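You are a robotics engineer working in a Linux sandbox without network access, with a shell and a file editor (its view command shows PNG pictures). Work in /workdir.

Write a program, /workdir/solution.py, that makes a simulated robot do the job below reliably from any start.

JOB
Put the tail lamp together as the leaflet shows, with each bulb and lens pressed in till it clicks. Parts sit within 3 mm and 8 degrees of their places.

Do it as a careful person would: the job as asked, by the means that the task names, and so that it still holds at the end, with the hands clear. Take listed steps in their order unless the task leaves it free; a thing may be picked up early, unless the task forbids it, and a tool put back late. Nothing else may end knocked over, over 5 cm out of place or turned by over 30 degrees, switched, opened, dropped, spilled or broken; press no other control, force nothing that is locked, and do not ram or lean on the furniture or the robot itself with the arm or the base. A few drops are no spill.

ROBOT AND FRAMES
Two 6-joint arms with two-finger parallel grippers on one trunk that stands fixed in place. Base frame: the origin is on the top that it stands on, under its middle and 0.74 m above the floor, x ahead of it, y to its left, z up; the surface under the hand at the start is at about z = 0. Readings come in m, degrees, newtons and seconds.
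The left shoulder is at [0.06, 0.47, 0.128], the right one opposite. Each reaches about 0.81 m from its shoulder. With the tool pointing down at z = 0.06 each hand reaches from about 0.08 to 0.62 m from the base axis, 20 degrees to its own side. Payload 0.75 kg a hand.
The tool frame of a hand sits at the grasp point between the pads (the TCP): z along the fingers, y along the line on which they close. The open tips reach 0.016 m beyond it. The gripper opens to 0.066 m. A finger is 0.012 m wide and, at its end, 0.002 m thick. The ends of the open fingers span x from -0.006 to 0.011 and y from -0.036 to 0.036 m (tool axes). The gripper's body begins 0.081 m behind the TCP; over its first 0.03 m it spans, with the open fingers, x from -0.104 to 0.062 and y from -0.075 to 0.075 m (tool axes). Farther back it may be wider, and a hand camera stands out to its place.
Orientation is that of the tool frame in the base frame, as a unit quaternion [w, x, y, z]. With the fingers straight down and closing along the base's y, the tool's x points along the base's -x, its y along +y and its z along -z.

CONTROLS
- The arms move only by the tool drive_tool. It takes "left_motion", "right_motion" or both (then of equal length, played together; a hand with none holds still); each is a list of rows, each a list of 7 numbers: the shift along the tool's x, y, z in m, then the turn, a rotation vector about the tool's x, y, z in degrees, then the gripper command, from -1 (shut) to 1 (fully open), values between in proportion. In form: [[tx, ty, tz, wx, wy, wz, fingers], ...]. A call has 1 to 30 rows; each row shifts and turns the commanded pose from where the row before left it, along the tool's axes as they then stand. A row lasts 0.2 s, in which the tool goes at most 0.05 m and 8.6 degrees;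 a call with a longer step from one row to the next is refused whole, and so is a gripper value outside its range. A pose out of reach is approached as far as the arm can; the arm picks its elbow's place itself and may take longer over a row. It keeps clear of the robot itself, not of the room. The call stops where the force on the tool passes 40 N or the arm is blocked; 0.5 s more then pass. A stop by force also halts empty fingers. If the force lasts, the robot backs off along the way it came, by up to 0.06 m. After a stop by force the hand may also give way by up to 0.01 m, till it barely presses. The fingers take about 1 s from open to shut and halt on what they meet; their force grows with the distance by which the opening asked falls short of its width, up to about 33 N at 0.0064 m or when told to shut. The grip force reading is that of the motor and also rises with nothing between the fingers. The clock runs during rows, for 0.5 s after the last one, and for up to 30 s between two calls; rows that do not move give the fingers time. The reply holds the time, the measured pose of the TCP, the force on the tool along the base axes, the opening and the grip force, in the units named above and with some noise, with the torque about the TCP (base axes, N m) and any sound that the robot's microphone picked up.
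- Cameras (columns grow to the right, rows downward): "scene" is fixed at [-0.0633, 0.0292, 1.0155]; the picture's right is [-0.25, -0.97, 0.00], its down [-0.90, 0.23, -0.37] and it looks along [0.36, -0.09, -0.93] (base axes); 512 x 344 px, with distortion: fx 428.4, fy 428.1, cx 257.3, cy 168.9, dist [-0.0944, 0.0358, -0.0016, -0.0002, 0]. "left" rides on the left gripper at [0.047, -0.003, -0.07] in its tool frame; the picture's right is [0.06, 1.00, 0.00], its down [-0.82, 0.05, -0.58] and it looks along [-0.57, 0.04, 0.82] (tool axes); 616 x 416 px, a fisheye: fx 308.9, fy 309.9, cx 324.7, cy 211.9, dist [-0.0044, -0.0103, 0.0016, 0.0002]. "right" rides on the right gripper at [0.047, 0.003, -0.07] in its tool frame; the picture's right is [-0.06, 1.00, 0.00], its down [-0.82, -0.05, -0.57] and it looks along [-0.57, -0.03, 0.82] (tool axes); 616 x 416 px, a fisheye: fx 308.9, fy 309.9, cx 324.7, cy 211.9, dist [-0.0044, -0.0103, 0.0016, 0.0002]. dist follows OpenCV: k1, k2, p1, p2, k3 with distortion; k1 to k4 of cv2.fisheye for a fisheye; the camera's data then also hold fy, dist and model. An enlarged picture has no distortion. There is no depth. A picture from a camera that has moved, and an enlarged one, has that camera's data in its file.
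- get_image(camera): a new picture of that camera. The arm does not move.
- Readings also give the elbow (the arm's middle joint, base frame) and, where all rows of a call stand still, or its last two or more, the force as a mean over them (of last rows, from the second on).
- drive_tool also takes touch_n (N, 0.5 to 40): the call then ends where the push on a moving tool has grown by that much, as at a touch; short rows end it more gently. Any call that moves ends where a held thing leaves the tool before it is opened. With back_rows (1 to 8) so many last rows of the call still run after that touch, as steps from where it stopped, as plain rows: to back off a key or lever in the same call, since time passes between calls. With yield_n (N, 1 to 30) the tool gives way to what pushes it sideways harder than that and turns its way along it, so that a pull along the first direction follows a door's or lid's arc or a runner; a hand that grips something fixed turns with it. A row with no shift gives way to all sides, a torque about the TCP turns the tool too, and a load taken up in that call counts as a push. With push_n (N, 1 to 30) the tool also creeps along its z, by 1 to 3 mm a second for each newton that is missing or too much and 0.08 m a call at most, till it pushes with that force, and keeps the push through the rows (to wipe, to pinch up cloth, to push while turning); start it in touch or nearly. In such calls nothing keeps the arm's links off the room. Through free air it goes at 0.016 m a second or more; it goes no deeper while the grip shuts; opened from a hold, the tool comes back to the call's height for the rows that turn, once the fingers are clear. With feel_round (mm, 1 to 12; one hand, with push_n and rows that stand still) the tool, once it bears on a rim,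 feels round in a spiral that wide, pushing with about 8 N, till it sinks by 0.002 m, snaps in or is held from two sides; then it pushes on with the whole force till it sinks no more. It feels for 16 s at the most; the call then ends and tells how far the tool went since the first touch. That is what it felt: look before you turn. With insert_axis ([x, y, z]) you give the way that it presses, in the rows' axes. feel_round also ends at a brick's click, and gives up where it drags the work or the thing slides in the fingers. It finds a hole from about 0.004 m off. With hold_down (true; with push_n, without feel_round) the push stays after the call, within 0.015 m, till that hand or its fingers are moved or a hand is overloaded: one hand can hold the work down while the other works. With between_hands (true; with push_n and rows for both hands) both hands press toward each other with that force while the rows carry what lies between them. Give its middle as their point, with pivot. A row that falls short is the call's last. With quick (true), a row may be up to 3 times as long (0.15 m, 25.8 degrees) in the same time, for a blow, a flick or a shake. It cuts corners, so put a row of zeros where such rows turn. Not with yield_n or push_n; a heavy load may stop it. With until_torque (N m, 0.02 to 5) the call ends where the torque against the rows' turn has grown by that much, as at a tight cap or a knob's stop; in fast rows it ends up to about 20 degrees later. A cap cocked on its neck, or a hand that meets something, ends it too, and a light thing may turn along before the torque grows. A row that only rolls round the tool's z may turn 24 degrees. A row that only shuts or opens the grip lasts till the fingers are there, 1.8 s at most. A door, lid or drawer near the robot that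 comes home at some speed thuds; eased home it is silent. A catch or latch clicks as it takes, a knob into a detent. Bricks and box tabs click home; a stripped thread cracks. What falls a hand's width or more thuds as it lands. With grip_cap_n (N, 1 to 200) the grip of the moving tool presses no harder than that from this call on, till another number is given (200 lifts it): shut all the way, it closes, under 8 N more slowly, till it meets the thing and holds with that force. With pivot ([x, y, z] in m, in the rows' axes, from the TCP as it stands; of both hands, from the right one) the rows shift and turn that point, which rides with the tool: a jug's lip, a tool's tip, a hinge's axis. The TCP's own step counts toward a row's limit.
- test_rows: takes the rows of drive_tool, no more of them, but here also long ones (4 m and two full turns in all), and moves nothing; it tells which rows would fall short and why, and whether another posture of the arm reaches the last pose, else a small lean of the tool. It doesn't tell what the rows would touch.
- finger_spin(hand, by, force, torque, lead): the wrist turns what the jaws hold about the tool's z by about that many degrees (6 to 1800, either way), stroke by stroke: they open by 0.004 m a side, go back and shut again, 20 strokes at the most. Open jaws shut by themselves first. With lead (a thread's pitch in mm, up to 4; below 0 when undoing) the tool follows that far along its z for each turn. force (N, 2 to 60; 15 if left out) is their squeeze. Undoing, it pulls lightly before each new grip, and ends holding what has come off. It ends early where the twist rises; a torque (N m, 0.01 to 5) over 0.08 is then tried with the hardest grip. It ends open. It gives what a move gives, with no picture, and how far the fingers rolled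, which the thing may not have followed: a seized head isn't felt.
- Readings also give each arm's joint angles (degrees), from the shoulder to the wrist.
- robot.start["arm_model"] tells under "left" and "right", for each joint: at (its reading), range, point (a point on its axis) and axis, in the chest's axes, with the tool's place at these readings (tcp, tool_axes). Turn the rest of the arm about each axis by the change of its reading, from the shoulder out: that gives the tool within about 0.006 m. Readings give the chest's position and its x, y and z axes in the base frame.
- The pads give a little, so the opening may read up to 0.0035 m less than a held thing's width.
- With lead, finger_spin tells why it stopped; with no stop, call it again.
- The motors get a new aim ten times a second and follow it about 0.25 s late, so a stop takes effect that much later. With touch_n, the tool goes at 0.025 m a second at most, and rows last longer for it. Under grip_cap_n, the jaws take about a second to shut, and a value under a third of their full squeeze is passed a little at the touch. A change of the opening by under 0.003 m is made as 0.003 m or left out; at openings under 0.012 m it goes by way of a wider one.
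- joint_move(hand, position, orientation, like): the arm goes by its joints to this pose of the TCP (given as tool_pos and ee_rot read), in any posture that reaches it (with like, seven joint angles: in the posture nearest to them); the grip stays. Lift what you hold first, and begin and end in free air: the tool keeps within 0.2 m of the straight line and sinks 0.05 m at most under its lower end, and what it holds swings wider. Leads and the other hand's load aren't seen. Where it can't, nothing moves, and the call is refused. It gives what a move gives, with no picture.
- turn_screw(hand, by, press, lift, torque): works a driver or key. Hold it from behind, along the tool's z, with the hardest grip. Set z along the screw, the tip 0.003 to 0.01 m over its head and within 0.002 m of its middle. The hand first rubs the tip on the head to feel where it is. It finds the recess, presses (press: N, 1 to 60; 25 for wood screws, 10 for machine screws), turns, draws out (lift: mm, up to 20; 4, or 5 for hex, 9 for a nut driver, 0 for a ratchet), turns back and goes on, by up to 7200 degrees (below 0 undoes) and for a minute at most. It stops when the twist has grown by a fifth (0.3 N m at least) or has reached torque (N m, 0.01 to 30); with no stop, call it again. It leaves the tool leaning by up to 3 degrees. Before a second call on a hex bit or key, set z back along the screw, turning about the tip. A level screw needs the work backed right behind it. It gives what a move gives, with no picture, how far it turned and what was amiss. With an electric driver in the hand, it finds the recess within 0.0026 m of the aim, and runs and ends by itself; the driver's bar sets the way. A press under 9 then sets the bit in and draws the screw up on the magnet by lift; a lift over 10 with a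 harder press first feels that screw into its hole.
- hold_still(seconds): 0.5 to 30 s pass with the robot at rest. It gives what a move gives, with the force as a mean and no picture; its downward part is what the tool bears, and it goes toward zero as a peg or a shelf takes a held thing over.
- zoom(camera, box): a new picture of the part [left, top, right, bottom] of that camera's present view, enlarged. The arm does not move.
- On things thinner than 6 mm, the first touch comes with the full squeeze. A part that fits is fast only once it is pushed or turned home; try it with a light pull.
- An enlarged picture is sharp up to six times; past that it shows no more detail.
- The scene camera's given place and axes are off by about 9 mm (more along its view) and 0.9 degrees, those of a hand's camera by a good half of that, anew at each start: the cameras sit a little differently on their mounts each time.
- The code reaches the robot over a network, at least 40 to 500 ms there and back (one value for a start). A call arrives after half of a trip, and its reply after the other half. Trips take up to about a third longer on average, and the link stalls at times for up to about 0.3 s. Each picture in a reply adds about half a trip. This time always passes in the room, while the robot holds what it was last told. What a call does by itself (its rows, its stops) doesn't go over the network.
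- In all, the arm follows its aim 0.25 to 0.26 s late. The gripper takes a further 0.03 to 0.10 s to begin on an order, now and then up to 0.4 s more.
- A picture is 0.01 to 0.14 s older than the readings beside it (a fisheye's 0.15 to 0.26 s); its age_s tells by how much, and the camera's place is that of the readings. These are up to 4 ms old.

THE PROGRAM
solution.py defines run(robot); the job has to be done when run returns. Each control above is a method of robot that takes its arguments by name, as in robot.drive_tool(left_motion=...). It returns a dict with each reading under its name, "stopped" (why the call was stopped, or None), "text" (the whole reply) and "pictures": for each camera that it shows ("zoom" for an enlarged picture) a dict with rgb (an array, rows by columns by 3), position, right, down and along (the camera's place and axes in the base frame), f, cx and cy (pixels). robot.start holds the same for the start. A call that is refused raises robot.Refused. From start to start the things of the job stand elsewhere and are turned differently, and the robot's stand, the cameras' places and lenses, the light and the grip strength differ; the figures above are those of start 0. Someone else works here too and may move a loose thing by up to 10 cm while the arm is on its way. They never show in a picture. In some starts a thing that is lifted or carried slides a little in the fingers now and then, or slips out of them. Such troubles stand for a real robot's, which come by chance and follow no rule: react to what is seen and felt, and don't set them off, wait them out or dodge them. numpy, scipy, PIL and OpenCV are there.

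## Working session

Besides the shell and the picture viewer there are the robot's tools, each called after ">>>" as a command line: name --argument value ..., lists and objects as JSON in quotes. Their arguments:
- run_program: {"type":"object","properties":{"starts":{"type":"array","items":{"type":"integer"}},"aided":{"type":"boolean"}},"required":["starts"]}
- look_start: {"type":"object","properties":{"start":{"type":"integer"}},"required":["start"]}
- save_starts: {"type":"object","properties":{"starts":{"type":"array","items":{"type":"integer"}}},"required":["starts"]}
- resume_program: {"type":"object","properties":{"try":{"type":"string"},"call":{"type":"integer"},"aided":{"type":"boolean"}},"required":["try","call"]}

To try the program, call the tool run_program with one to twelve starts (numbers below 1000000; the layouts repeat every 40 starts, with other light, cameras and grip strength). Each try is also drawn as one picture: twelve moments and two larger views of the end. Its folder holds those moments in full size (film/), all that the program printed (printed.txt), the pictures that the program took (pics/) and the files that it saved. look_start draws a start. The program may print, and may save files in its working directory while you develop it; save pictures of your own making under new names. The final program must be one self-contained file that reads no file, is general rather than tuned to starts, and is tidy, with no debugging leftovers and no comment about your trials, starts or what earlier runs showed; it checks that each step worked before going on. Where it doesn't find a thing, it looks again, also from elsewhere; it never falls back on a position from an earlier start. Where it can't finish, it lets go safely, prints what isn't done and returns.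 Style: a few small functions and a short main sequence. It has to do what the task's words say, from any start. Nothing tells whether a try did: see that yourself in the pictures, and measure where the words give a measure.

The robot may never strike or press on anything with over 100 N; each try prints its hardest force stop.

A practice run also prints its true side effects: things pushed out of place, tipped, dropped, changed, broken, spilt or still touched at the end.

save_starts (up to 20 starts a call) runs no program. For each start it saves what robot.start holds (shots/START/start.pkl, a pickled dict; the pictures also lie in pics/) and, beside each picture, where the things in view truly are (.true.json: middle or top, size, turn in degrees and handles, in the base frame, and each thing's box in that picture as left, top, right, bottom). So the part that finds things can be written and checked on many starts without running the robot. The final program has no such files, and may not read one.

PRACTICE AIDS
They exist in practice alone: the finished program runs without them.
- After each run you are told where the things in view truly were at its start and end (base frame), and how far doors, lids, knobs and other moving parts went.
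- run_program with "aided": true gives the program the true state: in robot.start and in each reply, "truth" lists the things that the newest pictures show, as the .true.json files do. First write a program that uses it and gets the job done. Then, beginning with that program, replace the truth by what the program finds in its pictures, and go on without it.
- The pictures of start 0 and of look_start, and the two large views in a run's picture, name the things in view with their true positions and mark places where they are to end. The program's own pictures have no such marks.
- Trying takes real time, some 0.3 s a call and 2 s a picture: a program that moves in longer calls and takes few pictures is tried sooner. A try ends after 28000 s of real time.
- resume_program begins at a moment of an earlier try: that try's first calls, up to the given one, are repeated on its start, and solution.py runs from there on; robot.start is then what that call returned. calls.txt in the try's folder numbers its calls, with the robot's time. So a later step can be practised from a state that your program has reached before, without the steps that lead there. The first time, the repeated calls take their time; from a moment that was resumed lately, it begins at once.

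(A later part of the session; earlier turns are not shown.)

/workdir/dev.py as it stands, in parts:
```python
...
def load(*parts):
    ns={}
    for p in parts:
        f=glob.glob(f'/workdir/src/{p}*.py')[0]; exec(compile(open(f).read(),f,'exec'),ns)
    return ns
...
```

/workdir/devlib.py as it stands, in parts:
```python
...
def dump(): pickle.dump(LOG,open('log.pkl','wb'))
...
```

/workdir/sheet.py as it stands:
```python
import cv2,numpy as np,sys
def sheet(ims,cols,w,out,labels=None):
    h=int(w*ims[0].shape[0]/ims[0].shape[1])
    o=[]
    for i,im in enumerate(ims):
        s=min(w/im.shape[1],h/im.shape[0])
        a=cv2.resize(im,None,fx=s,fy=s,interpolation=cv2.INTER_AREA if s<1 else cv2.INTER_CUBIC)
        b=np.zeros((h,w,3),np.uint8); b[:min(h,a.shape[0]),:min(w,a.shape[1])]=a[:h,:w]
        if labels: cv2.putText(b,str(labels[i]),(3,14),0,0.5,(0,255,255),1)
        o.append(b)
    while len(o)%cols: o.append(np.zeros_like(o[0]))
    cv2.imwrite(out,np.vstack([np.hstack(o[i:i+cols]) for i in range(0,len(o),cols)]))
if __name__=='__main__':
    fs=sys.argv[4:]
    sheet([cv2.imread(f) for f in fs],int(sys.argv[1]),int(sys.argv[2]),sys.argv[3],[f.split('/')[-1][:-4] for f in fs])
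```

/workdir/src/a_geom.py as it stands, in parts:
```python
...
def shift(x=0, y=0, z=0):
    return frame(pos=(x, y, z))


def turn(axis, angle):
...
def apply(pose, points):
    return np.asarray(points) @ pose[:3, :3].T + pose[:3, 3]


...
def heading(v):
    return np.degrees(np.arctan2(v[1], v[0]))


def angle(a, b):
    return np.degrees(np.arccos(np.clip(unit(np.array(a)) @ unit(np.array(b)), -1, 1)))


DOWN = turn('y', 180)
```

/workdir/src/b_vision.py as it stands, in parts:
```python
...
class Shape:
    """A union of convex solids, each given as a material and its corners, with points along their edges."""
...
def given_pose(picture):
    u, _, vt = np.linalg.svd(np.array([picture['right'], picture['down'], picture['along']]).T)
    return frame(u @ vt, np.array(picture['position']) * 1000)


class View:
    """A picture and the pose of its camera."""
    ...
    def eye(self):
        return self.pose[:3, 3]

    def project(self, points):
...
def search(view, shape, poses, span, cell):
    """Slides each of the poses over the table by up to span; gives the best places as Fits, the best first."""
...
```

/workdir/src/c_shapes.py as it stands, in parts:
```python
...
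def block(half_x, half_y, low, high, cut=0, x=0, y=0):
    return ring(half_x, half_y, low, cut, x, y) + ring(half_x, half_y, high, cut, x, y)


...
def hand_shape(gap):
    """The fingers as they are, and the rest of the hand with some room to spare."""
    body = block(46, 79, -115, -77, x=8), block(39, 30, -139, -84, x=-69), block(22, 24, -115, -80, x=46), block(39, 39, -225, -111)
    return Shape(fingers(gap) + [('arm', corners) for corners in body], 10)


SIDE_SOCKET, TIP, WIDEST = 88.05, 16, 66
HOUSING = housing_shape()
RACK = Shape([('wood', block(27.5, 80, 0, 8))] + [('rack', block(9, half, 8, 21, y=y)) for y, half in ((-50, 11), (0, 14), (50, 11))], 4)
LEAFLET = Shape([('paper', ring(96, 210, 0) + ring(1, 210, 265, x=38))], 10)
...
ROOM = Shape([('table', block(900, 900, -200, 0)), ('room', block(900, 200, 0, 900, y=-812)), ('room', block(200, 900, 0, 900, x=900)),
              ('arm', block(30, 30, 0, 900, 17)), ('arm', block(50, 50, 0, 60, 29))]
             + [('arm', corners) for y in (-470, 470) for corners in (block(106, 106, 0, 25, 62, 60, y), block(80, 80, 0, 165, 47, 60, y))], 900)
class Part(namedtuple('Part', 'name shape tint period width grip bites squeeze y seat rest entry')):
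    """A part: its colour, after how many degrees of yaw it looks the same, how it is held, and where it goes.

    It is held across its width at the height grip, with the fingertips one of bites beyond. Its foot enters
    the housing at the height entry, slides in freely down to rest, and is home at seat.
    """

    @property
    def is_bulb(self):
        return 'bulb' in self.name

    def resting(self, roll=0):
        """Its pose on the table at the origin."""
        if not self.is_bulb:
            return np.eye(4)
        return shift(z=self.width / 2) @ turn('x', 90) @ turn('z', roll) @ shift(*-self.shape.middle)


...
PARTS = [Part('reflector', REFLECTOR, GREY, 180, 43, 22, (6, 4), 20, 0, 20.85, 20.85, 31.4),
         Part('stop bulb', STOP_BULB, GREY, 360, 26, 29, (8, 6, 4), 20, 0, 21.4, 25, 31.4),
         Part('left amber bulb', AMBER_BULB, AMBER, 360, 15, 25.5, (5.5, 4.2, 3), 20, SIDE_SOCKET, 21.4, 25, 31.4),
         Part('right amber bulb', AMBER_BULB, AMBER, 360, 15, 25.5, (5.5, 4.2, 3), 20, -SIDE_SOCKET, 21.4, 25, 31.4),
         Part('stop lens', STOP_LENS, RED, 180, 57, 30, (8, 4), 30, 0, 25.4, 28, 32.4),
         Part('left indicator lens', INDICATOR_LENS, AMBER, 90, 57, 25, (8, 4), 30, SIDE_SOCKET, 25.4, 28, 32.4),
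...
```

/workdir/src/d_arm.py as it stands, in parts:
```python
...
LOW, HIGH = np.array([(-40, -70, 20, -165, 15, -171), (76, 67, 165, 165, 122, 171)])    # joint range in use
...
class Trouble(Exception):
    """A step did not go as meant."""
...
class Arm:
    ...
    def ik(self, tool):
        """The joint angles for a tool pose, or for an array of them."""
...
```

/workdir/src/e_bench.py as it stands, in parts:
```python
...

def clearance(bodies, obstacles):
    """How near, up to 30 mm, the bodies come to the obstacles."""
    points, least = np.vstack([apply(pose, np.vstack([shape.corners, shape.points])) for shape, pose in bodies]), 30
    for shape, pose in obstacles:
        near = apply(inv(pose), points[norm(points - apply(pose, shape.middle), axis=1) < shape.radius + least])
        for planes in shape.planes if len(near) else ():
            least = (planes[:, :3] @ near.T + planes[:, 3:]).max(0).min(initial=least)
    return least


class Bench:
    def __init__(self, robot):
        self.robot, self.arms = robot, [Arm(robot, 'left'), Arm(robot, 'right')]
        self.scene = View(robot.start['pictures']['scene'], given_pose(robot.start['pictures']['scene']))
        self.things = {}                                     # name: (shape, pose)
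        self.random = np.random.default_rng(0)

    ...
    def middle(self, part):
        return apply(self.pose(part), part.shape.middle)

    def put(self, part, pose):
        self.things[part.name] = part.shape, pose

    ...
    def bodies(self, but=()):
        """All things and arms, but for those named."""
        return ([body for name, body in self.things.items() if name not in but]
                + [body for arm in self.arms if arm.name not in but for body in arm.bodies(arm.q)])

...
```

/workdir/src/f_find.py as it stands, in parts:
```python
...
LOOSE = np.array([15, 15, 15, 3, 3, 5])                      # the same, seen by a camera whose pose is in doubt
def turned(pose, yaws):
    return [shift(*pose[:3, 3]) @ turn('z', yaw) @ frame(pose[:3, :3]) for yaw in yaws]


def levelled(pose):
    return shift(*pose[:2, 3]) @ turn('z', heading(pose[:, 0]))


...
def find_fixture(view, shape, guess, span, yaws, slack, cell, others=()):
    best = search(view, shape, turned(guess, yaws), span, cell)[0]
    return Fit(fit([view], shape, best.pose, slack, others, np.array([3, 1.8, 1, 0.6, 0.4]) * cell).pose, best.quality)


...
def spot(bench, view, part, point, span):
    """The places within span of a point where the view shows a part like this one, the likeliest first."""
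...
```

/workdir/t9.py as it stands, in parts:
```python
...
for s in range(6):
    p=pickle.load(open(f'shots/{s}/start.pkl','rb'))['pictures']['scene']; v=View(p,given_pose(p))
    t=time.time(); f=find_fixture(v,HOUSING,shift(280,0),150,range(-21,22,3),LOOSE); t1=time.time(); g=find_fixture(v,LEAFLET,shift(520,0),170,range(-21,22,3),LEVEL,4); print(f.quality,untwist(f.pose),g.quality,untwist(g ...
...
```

```bash
cd /workdir; cat > src/g_plan.py <<'EOF'


# ---------------------------------------------------------------- choosing grasps

PAD, BACK = 2.1, 50                                          # the fingertips' middle along the tool's x; the run-up to a grasp
Carry = namedtuple('Carry', 'cost arm grasp goal is_seat')


def hold(height, spin, lean, flip, bite):
    """The tool's pose on a part, leaning from the part's axis toward the direction spin."""
    return shift(z=height) @ turn('z', spin) @ turn('y', lean) @ turn('z', flip) @ DOWN @ shift(-PAD, 0, bite - TIP)


def clears_table(tools, gap):
    return (tools[..., 2, :3] @ hand_shape(gap).corners.T).min(-1) + tools[..., 2, 3] > 1


def grasps(part, pose):
    """The ways to hold a part that lies so, and what each costs."""
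    if part.is_bulb:
        ways = [(heading(pose[2]) + side, lean, abs(side) / 2) for side in (0, -10, 10, -20, 20) for lean in range(35, 130, 5)]
    else:
        ways = [(spin, lean, 0) for spin in range(90, 450, part.period) for lean in range(0, 50, 5)]
    holds, costs = map(np.array, zip(*[(hold(part.grip, spin, lean, flip, bite), cost + 2 * rank)
                                       for spin, lean, cost in ways for flip in (0, 180) for rank, bite in enumerate(part.bites)]))
    usable = clears_table(pose @ holds, part.opening)
    return holds[usable], costs[usable]


def strain(arm, tools, gap):
    """How awkward it is to come to, and to lift from, each of these tool poses; infinite where that cannot be done."""
    q = arm.ik(np.stack([tools @ shift(z=-BACK), tools, shift(z=BACK) @ tools])) - arm.zero
    spare = np.minimum(q - LOW, HIGH - q).min(0)
    cost = 10 * (np.maximum(0, 1 - spare / (6, 10, 15, 20, 25, 25)) ** 2).sum(-1) + 20 * (1 + tools[..., 2, 2])
    return np.where((spare > 1).all(-1) & (np.ptp(q, axis=0) < 60).all(-1) & clears_table(tools, gap), cost, np.inf)


def crowding(bench, arm, part, tool, gap):
    """What it costs that other things lie near the hand on its way to and from a tool pose."""
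    path = arm.ik(np.array([tool @ shift(z=-BACK), tool @ shift(z=-BACK / 3), tool, shift(z=BACK / 2) @ tool]))
    obstacles = [(ROOM, np.eye(4))] + [body for name, body in bench.things.items() if name != part.name]
    room = clearance([body for q in path for body in arm.bodies(q, gap)], obstacles, 6)
    return 6 - room if room > 0.9 else np.inf


def effort(bench, part, tools, gap):
    """Strain and crowding for each arm at each of these tool poses."""
    costs = np.array([strain(arm, tools, gap) for arm in bench.arms])
    for index in map(tuple, np.argwhere(np.isfinite(costs))):
        costs[index] += crowding(bench, bench.arms[index[0]], part, tools[index[1:]], gap)
    return costs


def least(costs):
    return np.unravel_index(costs.argmin(), costs.shape)


def free_spots(bench, part):
    """Places on the table with room for a part, the nearest to the housing first."""
    obstacles = [body for name, body in bench.things.items() if name != part.name]
    disc = Shape([('free', block(part.shape.radius, part.shape.radius, 0, 20, 0.6 * part.shape.radius))], 8)
    spots = [shift(x, y) for x in range(110, 480, 35) for y in range(-385, 386, 35)]
    spots = [spot for spot in spots if clearance([(disc, spot)], obstacles) > 22]
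    return np.array(sorted(spots, key=lambda spot: norm((spot - bench.housing)[:2, 3] * (1, 0.5)))[:50])


def relays(bench, part, holds, costs):
    """Carries to a free spot, each with the cost of getting the part from there to its seat added."""
    spots, gap, seats = free_spots(bench, part), part.opening, bench.seats(part, part.rest)
    for change in (0, -20, 20, -40, 40) if part.is_bulb else (0,):
        resting = part.resting(90 - heading(bench.pose(part)[2]) + change)
        poses = (spots[:, None] @ turn('z', range(0, 360, 24)) @ resting).reshape(-1, 4, 4)
        goals = shift(z=0.5 + abs(change) / 10) @ poses
        onward, onward_costs = grasps(part, resting)
        onward_costs = onward_costs + effort(bench, part, seats[:, None] @ onward, gap).min(1)
        best = np.argsort(onward_costs.min(0))[:30]
        onward, onward_costs = onward[best], onward_costs[:, best]
        there = costs[:, None] + np.array([strain(arm, goals[:, None] @ holds, gap) for arm in bench.arms])
        away = onward_costs[:, None] + np.array([strain(arm, poses[:, None] @ onward, gap) for arm in bench.arms])
        hopeless = 200 + norm((poses - seats[0])[:, :2, 3], axis=1)
        for n in np.argsort(there.min((0, 2)) + np.minimum(away.min((0, 2)), hopeless))[:25]:
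            (a, g), (b, h) = least(there[:, n]), least(away[:, n])
            rest = min(hopeless[n], away[b, n, h] + crowding(bench, bench.arms[b], part, poses[n] @ onward[h], gap))
            cost = there[a, n, g] + crowding(bench, bench.arms[a], part, goals[n] @ holds[g], gap) + rest
            yield Carry(cost + abs(change) / 5, bench.arms[a], holds[g], goals[n], False)


def plan(bench, part, patience):
    """The best carry for a part: straight to its seat if that costs less than patience, else maybe by way of a free spot."""
    pose, seats = bench.pose(part), bench.seats(part, part.rest)
    holds, costs = grasps(part, pose)
    costs = costs + effort(bench, part, pose @ holds, part.opening)
    usable = np.isfinite(costs).any(0)
    if not usable.any():
        raise Trouble('found no way to take hold of the ' + part.name)
    holds, costs = holds[usable], costs[:, usable]
    direct = costs[:, None] + effort(bench, part, seats[:, None] @ holds, part.opening)
    hand, way, grasp = least(direct)
    carries = [Carry(direct.min(), bench.arms[hand], holds[grasp], seats[way], True)]
    if direct.min() > patience:
        best = np.argsort(costs.min(0))[:60]
        carries += relays(bench, part, holds[best], costs[:, best])
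    carry = min(carries, key=lambda c: c.cost)
    if np.isinf(carry.cost):
        raise Trouble('found no way to carry the ' + part.name)
    return carry
EOF
python3 - <<'EOF'
s=open('/workdir/src/c_shapes.py').read()
s=s.replace('''    def resting(self, roll=0):''','''    @property
    def opening(self):
        return min(WIDEST, self.width + 12)

    def resting(self, roll=0):''')
open('/workdir/src/c_shapes.py','w').write(s)
s=open('/workdir/src/e_bench.py').read()
s=s.replace('''def clearance(bodies, obstacles):
    """How near, up to 30 mm, the bodies come to the obstacles."""
    points, least = np.vstack([apply(pose, np.vstack([shape.corners, shape.points])) for shape, pose in bodies]), 30
''','''def clearance(bodies, obstacles, least=30):
    """How near the bodies come to the obstacles, if nearer than least."""
    points = np.vstack([apply(pose, np.vstack([shape.corners, shape.points])) for shape, pose in bodies])
''')
open('/workdir/src/e_bench.py','w').write(s)
EOF
cat > layouts.py <<'EOF'
# true layouts from the saved starts (development only)
def layout(s):
    seen={}
    for f in sorted(glob.glob(f'/workdir/shots/{s}/pics/*.true.json')):
        d=json.load(open(f)); d=d if isinstance(d,list) else d.get('things',d)
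        for t in d: seen[tuple(t['centre'])]=t
    return list(seen.values())
def true_things(T):
    out={}
    for t in T:
        if t['name']=='leaflet': out['leaflet']=LEAFLET,shift(t['centre'][0]*1000,t['centre'][1]*1000)@turn('z',t['yaw']+90)
    for key in ('reflector','stop bulb','amber bulb','stop lens','indicator lens'):
        for part,t in zip([p for p in PARTS if key in p.name],sorted([t for t in T if key in t['name']],key=lambda t:-t['centre'][1])):
            c=np.array(t['centre'])*1000
            if part.is_bulb: pose=shift(*c)@turn('z',t['yaw']+(260 if 'stop' in key else 270))@turn('x',t['tilt'])@shift(*-part.shape.middle)
            else: pose=shift(*c[:2])@turn('z',t['yaw']+90)
            out[part.name]=part.shape,pose
    return out
EOF
cat > t18.py <<'EOF'
import os; os.environ['PARTS']='a b c d e f g'
from dev import *
exec(open('layouts.py').read())
NS['log']=lambda *a,**k:None
class R: pass
if not os.path.exists('fix.pkl'):
    F={}
    for s in range(40):
        p=pickle.load(open(f'shots/{s}/start.pkl','rb'))['pictures']['scene']; v=View(p,given_pose(p))
        H=levelled(find_fixture(v,HOUSING,shift(260,0),150,range(-9,10,3),LOOSE,2.5).pose)
        g=search(v,RACK,turned(shift(200,250),(-3,0,3)),130,2.5)[0]; F[s]=H,g.pose; print(s,H[:2,3],round(heading(H[:,0]),1),g.pose[:2,3],round(float(g.quality),2))
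    pickle.dump(F,open('fix.pkl','wb'))
F=pickle.load(open('fix.pkl','rb'))
for s in map(int,sys.argv[1:]):
    r=R(); r.start=pickle.load(open(f'shots/{s}/start.pkl','rb')); b=Bench(r)
    b.things=true_things(layout(s)); b.things['housing']=HOUSING,F[s][0]; b.things['rack']=RACK,F[s][1]
    t0=time.time(); out=[]
    for part in PARTS:
        if part.name not in b.things: continue
        o=[]
        for k in range(3):
            try: c=plan(b,part,30+25*k)
            except Trouble as e: o.append(str(e)[9:20]); break
            lean=lambda T:round(angle(T[:3,2],(0,0,-1)))
            o.append(f"{c.arm.name[0]}{lean(b.pose(part)@c.grasp)}>{lean(c.goal@c.grasp)}:{c.cost:.0f}")
            b.put(part,c.goal)
            if c.is_seat: break
            b.put(part,shift(z=(part.width/2 if part.is_bulb else part.shape.middle[2])-b.middle(part)[2])@c.goal)
        b.put(part,b.seats(part,part.seat)[0]); out.append(' '.join(o))
    print(s,' | '.join(out),round(time.time()-t0),flush=True)
EOF
OMP_NUM_THREADS=1 python3 t18.py 0 1 2 3
```

```text
0 [312.09  25.46] -0.4 [220.  272.5] 0.72
1 [317.81  29.25] 0.7 [225.  277.5] 0.73
2 [329.24  10.  ] 0.8 [235.  257.5] 0.77
3 [278.38 -28.01] -0.4 [190.  217.5] 0.67
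4 [213.69 -22.5 ] 0.2 [120.  222.5] 0.76
5 [303.06  35.14] 0.2 [210. 280.] 0.72
6 [314.41  24.08] -0.1 [222.5 272.5] 0.67
7 [271.49 -18.66] -0.1 [182.5 227.5] 0.71
8 [316.95  38.05] -0.3 [230. 280.] 0.53
9 [265.75 -27.58] 0.0 [177.5 220. ] 0.78
10 [326.74  30.5 ] -0.3 [237.5 280. ] 0.67
11 [323.87  14.39] -0.1 [235. 265.] 0.73
12 [323.38  30.53] -0.3 [235.  272.5] 0.53
13 [303.73  32.99] 0.0 [212.5 275. ] 0.71
14 [323.71  36.43] 0.1 [232.5 282.5] 0.7
15 [218.48 -85.38] 0.3 [125.  162.5] 0.71
16 [308.85  16.28] 0.7 [215.  262.5] 0.63
17 [222.43  25.8 ] 0.2 [125.  272.5] 0.72
18 [317.75  22.  ] 0.2 [227.5 262.5] 0.64
19 [215.07 -25.88] 1.3 [120. 215.] 0.74
20 [295.71  45.29] 0.0 [205. 290.] 0.43
21 [346.36  21.65] 0.3 [247.5 270. ] 0.64
22 [221.1  -96.38] -0.0 [130.  152.5] 0.3
23 [255.18 -28.58] -1.0 [170.  217.5] 0.7
24 [325.02  37.06] -0.0 [235. 285.] 0.7
25 [298.7   17.25] -0.6 [210.  267.5] 0.7
26 [227.15  23.15] 0.1 [132.5 262.5] 0.76
27 [179.04  22.95] -0.5 [ 85. 265.] 0.74
28 [323.03  31.47] -0.2 [232.5 272.5] 0.69
29 [260.02 -31.66] 0.4 [165. 210.] 0.69
30 [264.28 -10.62] 0.7 [172.5 232.5] 0.64
31 [201.69 -64.4 ] -0.9 [112.5 185. ] 0.68
32 [278.1   1.5] 0.0 [185.  247.5] 0.72
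33 [312.99  33.92] 0.4 [220. 280.] 0.67
34 [273.06  -3.02] -0.5 [182.5 247.5] 0.77
35 [218.14  31.78] -0.0 [130. 285.] 0.7
36 [300.08  49.07] -0.6 [210. 295.] 0.75
37 [318.76  39.43] -0.3 [230.  282.5] 0.46
38 [282.37  24.88] -0.1 [190. 270.] 0.73
39 [272.28  -1.76] 0.8 [182.5 257.5] 0.73
0 l0>0:2 | l25>65:24 | way to take | l20>0:40 l40>50:19 | r0>0:0 | r20>20:3 | r0>0:0 6
1 l0>0:2 | l25>65:29 | l40>50:18 | l15>15:30 r35>55:19 | r5>5:1 | l30>30:6 | r0>0:0 4
2 l5>5:2 | l55>35:21 | l0>0:26 l40>50:19 | r18>75:30 | r0>0:0 | r20>20:5 | r0>0:0 5
3 l0>0:2 | l18>18:41 l55>35:22 | l30>60:19 | r10>10:28 r35>55:19 | way to take | r5>5:0 | r10>10:1 9
```

```bash
cd /workdir; export OMP_NUM_THREADS=1; python3 t18.py $(seq 4 21) > v/o1.txt & python3 t18.py $(seq 22 39) > v/o2.txt; wait; cat v/o1.txt v/o2.txt
```

```text
4 l5>5:3 | l0>0:26 l55>35:24 | l0>0:28 l30>60:21 | r40>50:22 | r5>5:0 | r35>35:10 | r10>10:1 8
5 l0>0:2 | l1>10:32 l55>35:22 | l20>70:20 | l0>0:26 r35>55:19 | r0>0:0 | r25>25:5 | r15>15:2 8
6 r0>0:2 | l25>65:23 | l35>55:18 | l45>45:20 | l40>40:17 | r20>20:3 | r0>0:0 3
7 l0>0:2 | r25>65:23 | l5>5:28 l30>60:19 | way to take | r0>0:0 | way to take | r0>0:0 3
8 l0>0:2 | l25>65:23 | l20>70:28 | way to take | r25>25:6 | r15>15:2 l10>10:1 | r0>0:0 4
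9 l0>0:2 | r25>65:23 | l25>65:21 | l0>0:27 r40>50:20 | r0>0:0 | r35>35:8 l0>0:0 | r0>0:0 8
10 l0>0:2 | l40>40:42 l55>35:21 | way to take | r40>50:21 | r5>5:0 | r25>25:5 l10>10:1 | r20>20:3 6
11 l0>0:2 | l14>14:35 l55>35:21 | l30>60:19 | l5>5:27 r40>50:19 | r0>0:0 | r20>20:3 | r0>0:0 7
12 way to take | l0>0:23 l55>35:21 | r0>0:26 l40>50:19 | r5>5:0 | r25>25:4 | r0>0:0 8
13 l0>0:2 | l10>10:26 l55>35:22 | l45>45:22 | way to take | l30>30:6 | l0>0:0 | r5>5:0 6
14 l0>0:2 | l0>0:28 l55>35:22 | l50>40:19 | l0>0:26 r35>55:19 | r5>5:0 | r25>25:4 | r10>10:1 9
15 l10>10:6 | r31>31:49 r55>35:21 | l18>75:31 | r20>20:36 r40>50:19 | r0>0:0 | r40>40:18 | r10>10:1 8
16 l0>0:2 | r25>65:23 | l20>70:25 | l0>0:27 r30>60:20 | r0>0:0 | r20>20:3 | r5>5:1 5
17 way to take | way to take | l30>60:19 | way to take | l5>5:1 | r15>15:4 | r15>15:2 2
18 l35>35:15 | l25>65:26 | l18>75:30 | r0>0:26 r35>55:19 | r0>0:0 | r20>20:3 | r0>0:0 5
19 l15>15:4 | l25>65:27 | l30>60:21 | l18>18:46 r35>55:20 | r5>5:0 | r20>20:5 | r0>0:0 4
20 l0>0:2 | l55>35:22 | l25>65:20 | l0>0:26 r35>55:19 | r5>5:0 | r25>25:4 | r0>0:0 6
21 way to take | l25>65:23 | l25>65:20 | way to take | r5>5:0 | r25>25:5 | r5>5:1 3
22 l10>10:6 | l25>65:27 | l25>65:21 | l0>0:26 r40>50:19 | way to take | r5>5:0 | r0>0:0 5
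23 l40>40:21 | r25>65:23 | l10>10:29 l30>60:20 | l15>15:32 r35>55:19 | r0>0:0 | r15>15:3 | r0>0:0 6
24 l0>0:2 | l25>65:29 | l40>50:18 | l0>0:26 r35>55:19 | r5>5:0 | r25>25:4 | r40>40:13 r0>0:0 6
25 l0>0:2 | l0>0:23 l55>35:22 | l35>55:18 | l55>35:20 | way to take | r20>20:2 | r0>0:0 6
26 l0>0:2 | way to take | l35>55:21 | l0>0:28 r35>55:21 | r5>5:0 | r35>35:8 | r0>0:0 5
27 l15>15:7 | way to take | l0>0:29 l35>55:22 | l30>30:51 l55>35:28 | r20>20:8 | l5>5:0 | r15>15:2 6
28 l0>0:2 | l25>65:23 | l55>35:19 | l0>0:26 r40>50:19 | r5>5:0 | l30>30:7 | r5>5:0 5
29 l0>0:2 | l25>65:24 | l30>60:19 | r0>0:26 r40>50:19 | r0>0:0 | r0>0:0 | r15>15:1 5
30 l0>0:2 | l21>21:47 l55>35:23 | l25>65:23 | r15>15:32 r35>55:19 | r0>0:0 | r45>45:15 r10>10:1 | r45>45:14 8
31 l10>10:8 | l5>5:26 l55>35:23 | way to take | r0>0:27 r40>50:20 | r5>5:0 | r40>40:21 | r0>0:0 8
32 l0>0:2 | l22>22:49 l55>35:22 | l35>55:19 | l40>50:23 | r0>0:0 | r10>10:1 | r0>0:0 5
33 l0>0:2 | l5>5:24 l55>35:22 | l20>70:24 | r15>75:23 | r5>5:0 | l20>20:3 | r15>15:1 r0>0:0 8
34 l0>0:2 | l25>65:23 | way to take | way to take | r0>0:0 | r10>10:1 | r20>20:3 3
35 l0>0:2 | l25>65:24 | way to take | l45>45:28 | r10>10:1 | r15>15:5 | r20>20:4 3
36 l0>0:2 | l25>65:23 | l0>0:26 l40>50:19 | l40>50:21 | r5>5:0 | l0>0:0 | r10>10:1 5
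37 l0>0:2 | l55>35:22 | l0>0:26 l40>50:19 | l0>0:28 r35>55:19 | r5>5:0 | r25>25:4 | r0>0:0 7
38 l0>0:2 | l55>35:25 | way to take | l55>35:19 | r0>0:0 | r20>20:2 | r0>0:0 3
39 l0>0:2 | l0>0:24 l55>35:23 | l11>11:38 l30>60:19 | l1>0:24 l55>35:21 | r0>0:0 | r35>35:9 r10>10:1 | r0>0:0 11
```

```bash
cd /workdir; cat > t19.py <<'EOF'
import os; os.environ['PARTS']='a b c d e f g'
from dev import *
exec(open('layouts.py').read())
NS['log']=lambda *a,**k:None
class R: pass
F=pickle.load(open('fix.pkl','rb')); ims=[];lab=[]
for s in range(40):
    r=R(); r.start=pickle.load(open(f'shots/{s}/start.pkl','rb')); b=Bench(r)
    b.things=true_things(layout(s)); b.things['housing']=HOUSING,F[s][0]; b.things['rack']=RACK,F[s][1]
    for part in PARTS:
        if part.name not in b.things: continue
        pose=b.pose(part); holds,costs=grasps(part,pose); st=np.array([strain(a,pose@holds,part.opening) for a in b.arms])
        best=(-99,None); idx=np.argwhere(np.isfinite(st))
        for a,g in idx:
            arm=b.arms[a]; tool=pose@holds[g]
            if np.isfinite(crowding(b,arm,part,tool,part.opening)): best=None; break
            path=arm.ik(np.array([tool @ shift(z=-BACK), tool @ shift(z=-BACK / 3), tool, shift(z=BACK / 2) @ tool])); B=[body for q in path for body in arm.bodies(q,part.opening)]
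            c=min((clearance(B,[o],6),n) for n,o in [('room',(ROOM,np.eye(4))),*b.things.items()] if n!=part.name); best=max(best,c)
        if best is not None:
            m=b.middle(part); print(s,part.name,m.round(),'yaw',round(heading(pose[:,2 if part.is_bulb else 1])),len(idx),best[1],round(best[0],1))
            v=b.scene; c=v.project(m); M=np.array([[3.5,0,150-c[0]*3.5],[0,3.5,150-c[1]*3.5]])
            ims.append(cv2.warpAffine(v.rgb[...,::-1].astype(np.uint8),M,(300,300),flags=cv2.INTER_CUBIC)); lab.append(f'{s} {part.name} {best[1]}')
        b.put(part,b.seats(part,part.seat)[0])
sheet(ims,6,300,'v/a.png',lab)
EOF
python3 t19.py
```

```text
0 left amber bulb [202. 365.   8.] yaw 154 62 rack 0.0
3 stop lens [ 131. -113.   23.] yaw -98 0 None -99
7 right amber bulb [85. -4.  8.] yaw -130 0 None -99
7 left indicator lens [   6. -173.   20.] yaw 117 0 None -99
8 right amber bulb [358. 190.   8.] yaw -32 79 housing -2.5
10 left amber bulb [265. 356.   8.] yaw -100 120 rack -0.6
12 reflector [ 26. 178.  13.] yaw 126 0 None -99
13 right amber bulb [254.  37.  10.] yaw 63 186 housing -2.3
17 reflector [  8. 128.  13.] yaw 159 0 None -99
17 stop bulb [150.  52.  14.] yaw -68 127 housing 0.3
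17 right amber bulb [160. 229.  11.] yaw 104 67 rack -0.1
21 reflector [ 13. 169.  13.] yaw -74 0 None -99
21 right amber bulb [280. 246.   7.] yaw -103 69 rack -1.6
22 stop lens [  12. -199.   23.] yaw -154 0 None -99
25 stop lens [  64. -239.   23.] yaw 90 0 None -99
26 stop bulb [ 48. 112.  13.] yaw 103 0 None -99
27 stop bulb [-59. 154.  13.] yaw -74 0 None -99
31 left amber bulb [ 41. 305.   8.] yaw -91 0 None -99
34 left amber bulb [271. 116.  18.] yaw -45 480 housing -0.1
34 right amber bulb [321.  44.  13.] yaw 155 228 housing -2.7
35 left amber bulb [108. 305.  16.] yaw -99 178 rack -1.4
38 left amber bulb [ 22. 272.   8.] yaw 100 0 None -99
```

View /workdir/v/a.png

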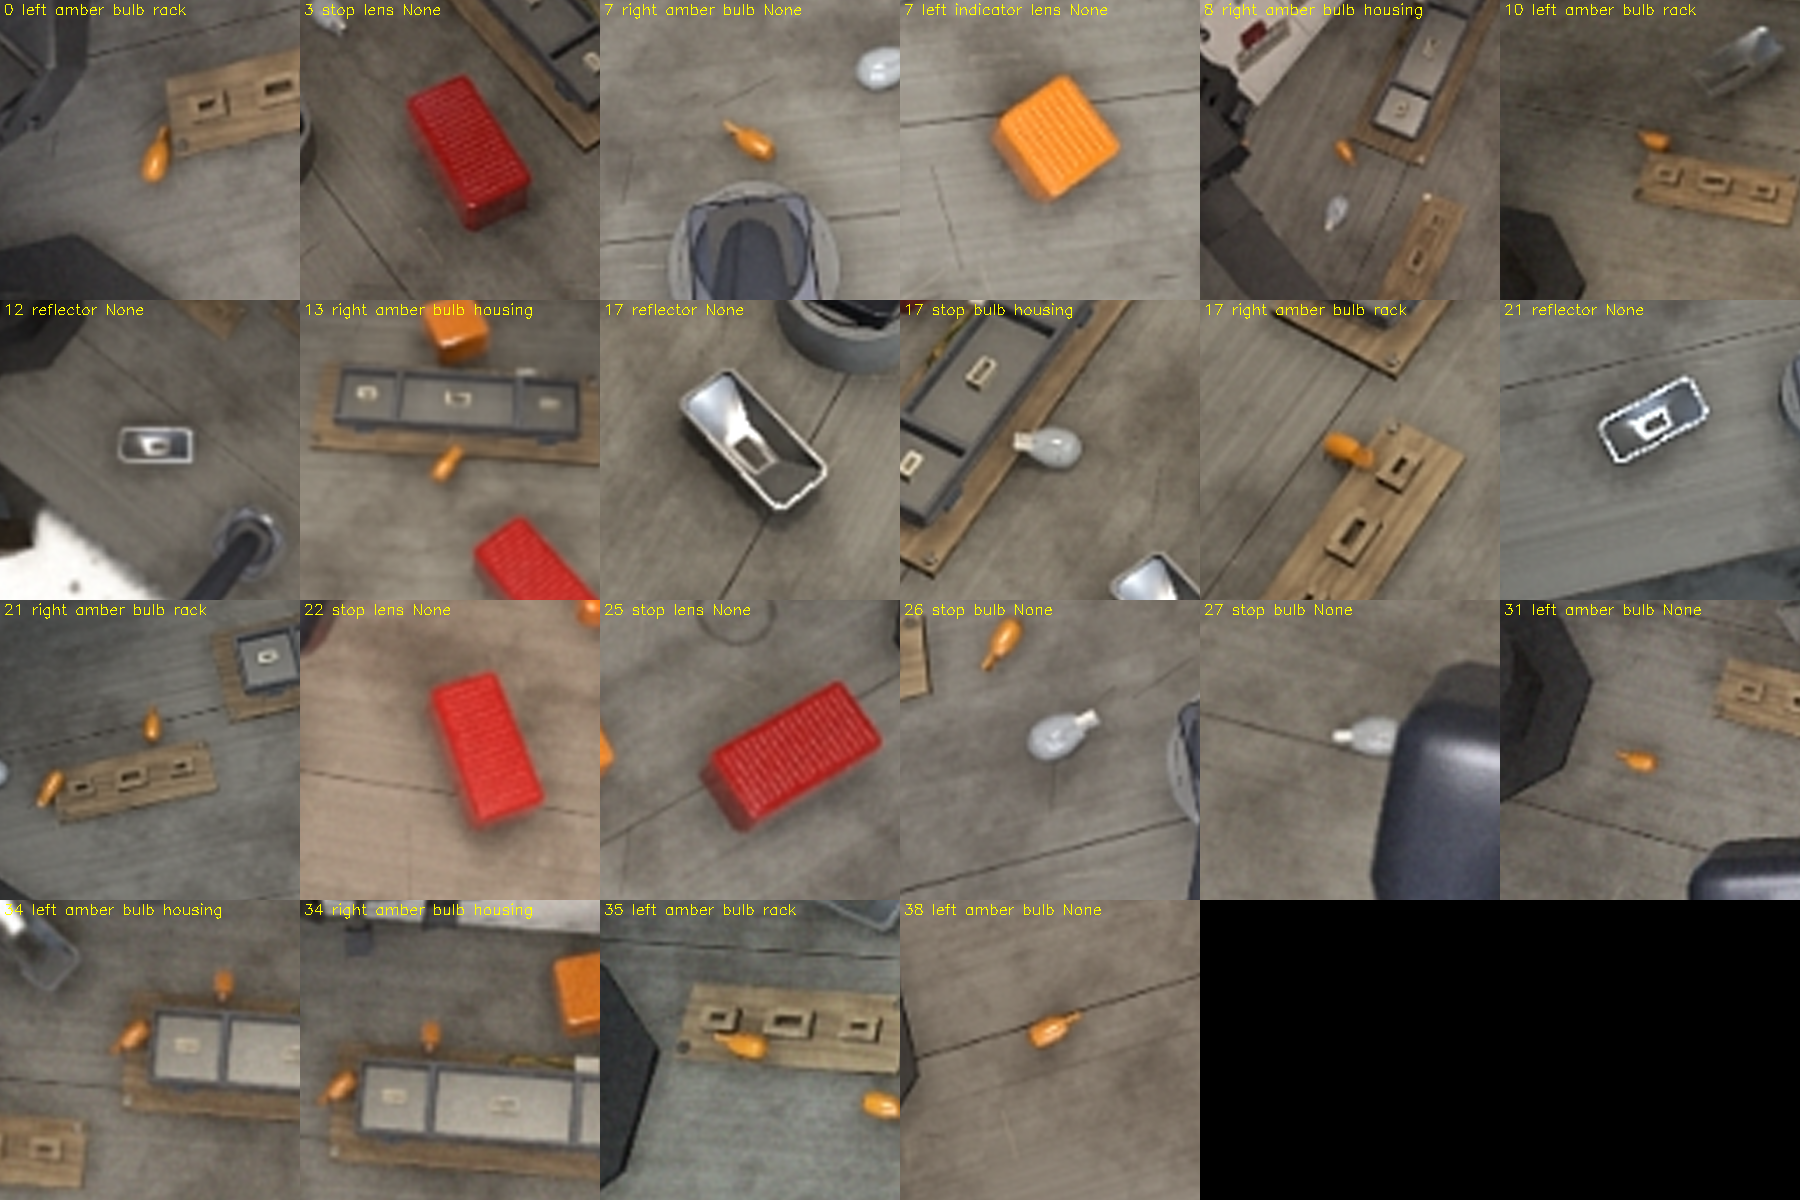

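```bash
cd /workdir; python3 - <<'EOF'
import pickle
s=pickle.load(open('shots/0/start.pkl','rb'))
m=s['arm_model']['left']
for k,v in m.items():
    if k=='joints':
        for j in v: print(j)
    else: print(k,v)
EOF
grep -rh "out of reach" runs/*/printed.txt runs/*/log.txt 2>/dev/null | cut -c1-400 | sort | uniq -c | sort -rn | head -20; ls old runs
```

```text
at [53.06, 25.12, 0.0, 49.45, 0.01, 106.73, 52.75]
range [[-175.0, 175.0], [-104.0, 70.0], [0.0, 0.0], [2.0, 178.0], [-175.0, 175.0], [-105.0, 126.0], [-175.0, 175.0]]
point [[0.06, 0.47, -0.048], [0.06, 0.47, 0.0], [0.06, 0.47, 0.0], [0.1689, 0.3251, 0.2464], [0.2848, 0.171, 0.2996], [0.3427, 0.0939, 0.3262], [0.3413, 0.0958, 0.2214]]
axis [[0.0, 0.0, -1.0], [0.7993, 0.6009, 0.0], [0.0, 0.0, 0.0], [0.7993, 0.6009, 0.0], [-0.5793, 0.7705, -0.266], [0.7993, 0.6009, -0.0001], [0.0138, -0.0182, 0.9997]]
slides [False, False, False, False, False, False, False]
tcp [0.34, 0.0976, 0.1265]
tool_axes [[-0.9999, 0.0046, 0.0131], [0.0049, 0.9998, 0.0181], [-0.013, 0.0182, -0.9998]]
      1 34.2 7 0 None ["left hand out of reach, approached as far as the arm can: row 1 (row 1: the arm would meet the robot's body; short by 0.01 m and 2.0 degrees)"] [76.7, -29.5, 0.0, 135.2, -15.7, 57.3, -104.9] [71.3, -12.5, 0.0, 113.2, -31.2, 81.7, 94.1] [array([  77.78,  -32.11,  136.84,  -18.21,   54.2 , -137.61]), array([ 72.49, -12.51, 112.63, -30.74,  80.8 ,  94.33])]
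      1 31.3 39 30 None ["left hand out of reach, approached as far as the arm can: row 5 (row 5: the arm would meet the robot's body; short by 0.0 m and 5.0 degrees)"] [76.6, -29.6, 0.0, 134.3, -15.6, 57.2, -105.0] [72.3, -11.4, 0.0, 112.7, -30.4, 80.8, 94.8] [array([  77.78,  -32.11,  136.84,  -18.21,   54.2 , -137.61]), array([ 72.49, -12.51, 112.63, -30.74,  80.8 ,  94.33])]
      1 26.4 28 0 None ["left hand out of reach, approached as far as the arm can: row 1 (row 1: the arm would meet the robot's body; short by 0.003 m and 5.0 degrees)"] [76.5, -11.7, 0.0, 129.0, -49.6, 56.0, -69.5] [68.4, -7.6, 0.0, 120.6, -6.2, 79.8, 152.7] [array([  66.61,  -33.98,  140.26,  -11.6 ,   51.82, -151.86]), array([ 75.98, -12.37, 105.4 ,   0.13,  87.55,  12.18])]
      1 22.8 7 0 None ["left hand out of reach, approached as far as the arm can: row 1 (row 1: the arm would meet the robot's body; short by 0.012 m and 2.0 degrees)"] [76.6, -11.1, 0.0, 128.6, -48.9, 56.1, -68.1] [68.0, -7.1, 0.0, 120.3, -6.2, 78.8, 158.1] [array([105.74, -30.14, 139.56, -51.68,  68.52,  97.34]), array([ 57.05, -13.35, 118.  ,   4.18,  60.87, 164.17])]
      1 21.6 22 0 None ["left hand out of reach, approached as far as the arm can: row 3 (row 3: the arm would meet the robot's body; short by 0.005 m and 5.0 degrees)"] [76.6, -11.1, 0.0, 128.6, -48.9, 56.1, -68.1] [69.5, -6.9, 0.0, 119.7, -6.7, 79.8, 157.1] [array([105.74, -30.14, 139.56, -51.68,  68.52,  97.34]), array([ 57.05, -13.35, 118.  ,   4.18,  60.87, 164.17])]
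      1 17.7 7 0 None ["right hand out of reach, approached as far as the arm can: row 1 (row 1: the arm would meet the robot's body; short by 0.01 m and 3.0 degrees)"] [72.7, -9.0, 0.0, 127.0, -48.2, 55.1, -87.4] [76.4, -4.6, 0.0, 119.6, -13.0, 90.6, 153.3] [array([ 72.09,  -8.99, 125.91, -47.54,  55.81, -86.85]), array([ 76.93,  -5.12, 119.69, -13.2 ,  90.86, 154.16])]
old:
HP.pkl
HP1.0.pkl
HP1.5.pkl
HP1.6.pkl
HP2.2.pkl
cal.pkl
selfcol.pkl
t1.py
t2.py
t3.py
t4.py
t5.py
t6.py
t7.py
t8.py

runs:
002_start1
004_start0
005_start0
006_start0
007_start0
007_start40
007_start80
008_start0
008_start11
008_start18
008_start5
009_start0
009_start1
009_start10
009_start11
009_start2
009_start3
009_start4
009_start5
009_start6
009_start7
009_start8
009_start9
010_start0
010_start3
011_start0
011_start3
012_start0
012_start1
012_start3
012_start7
```

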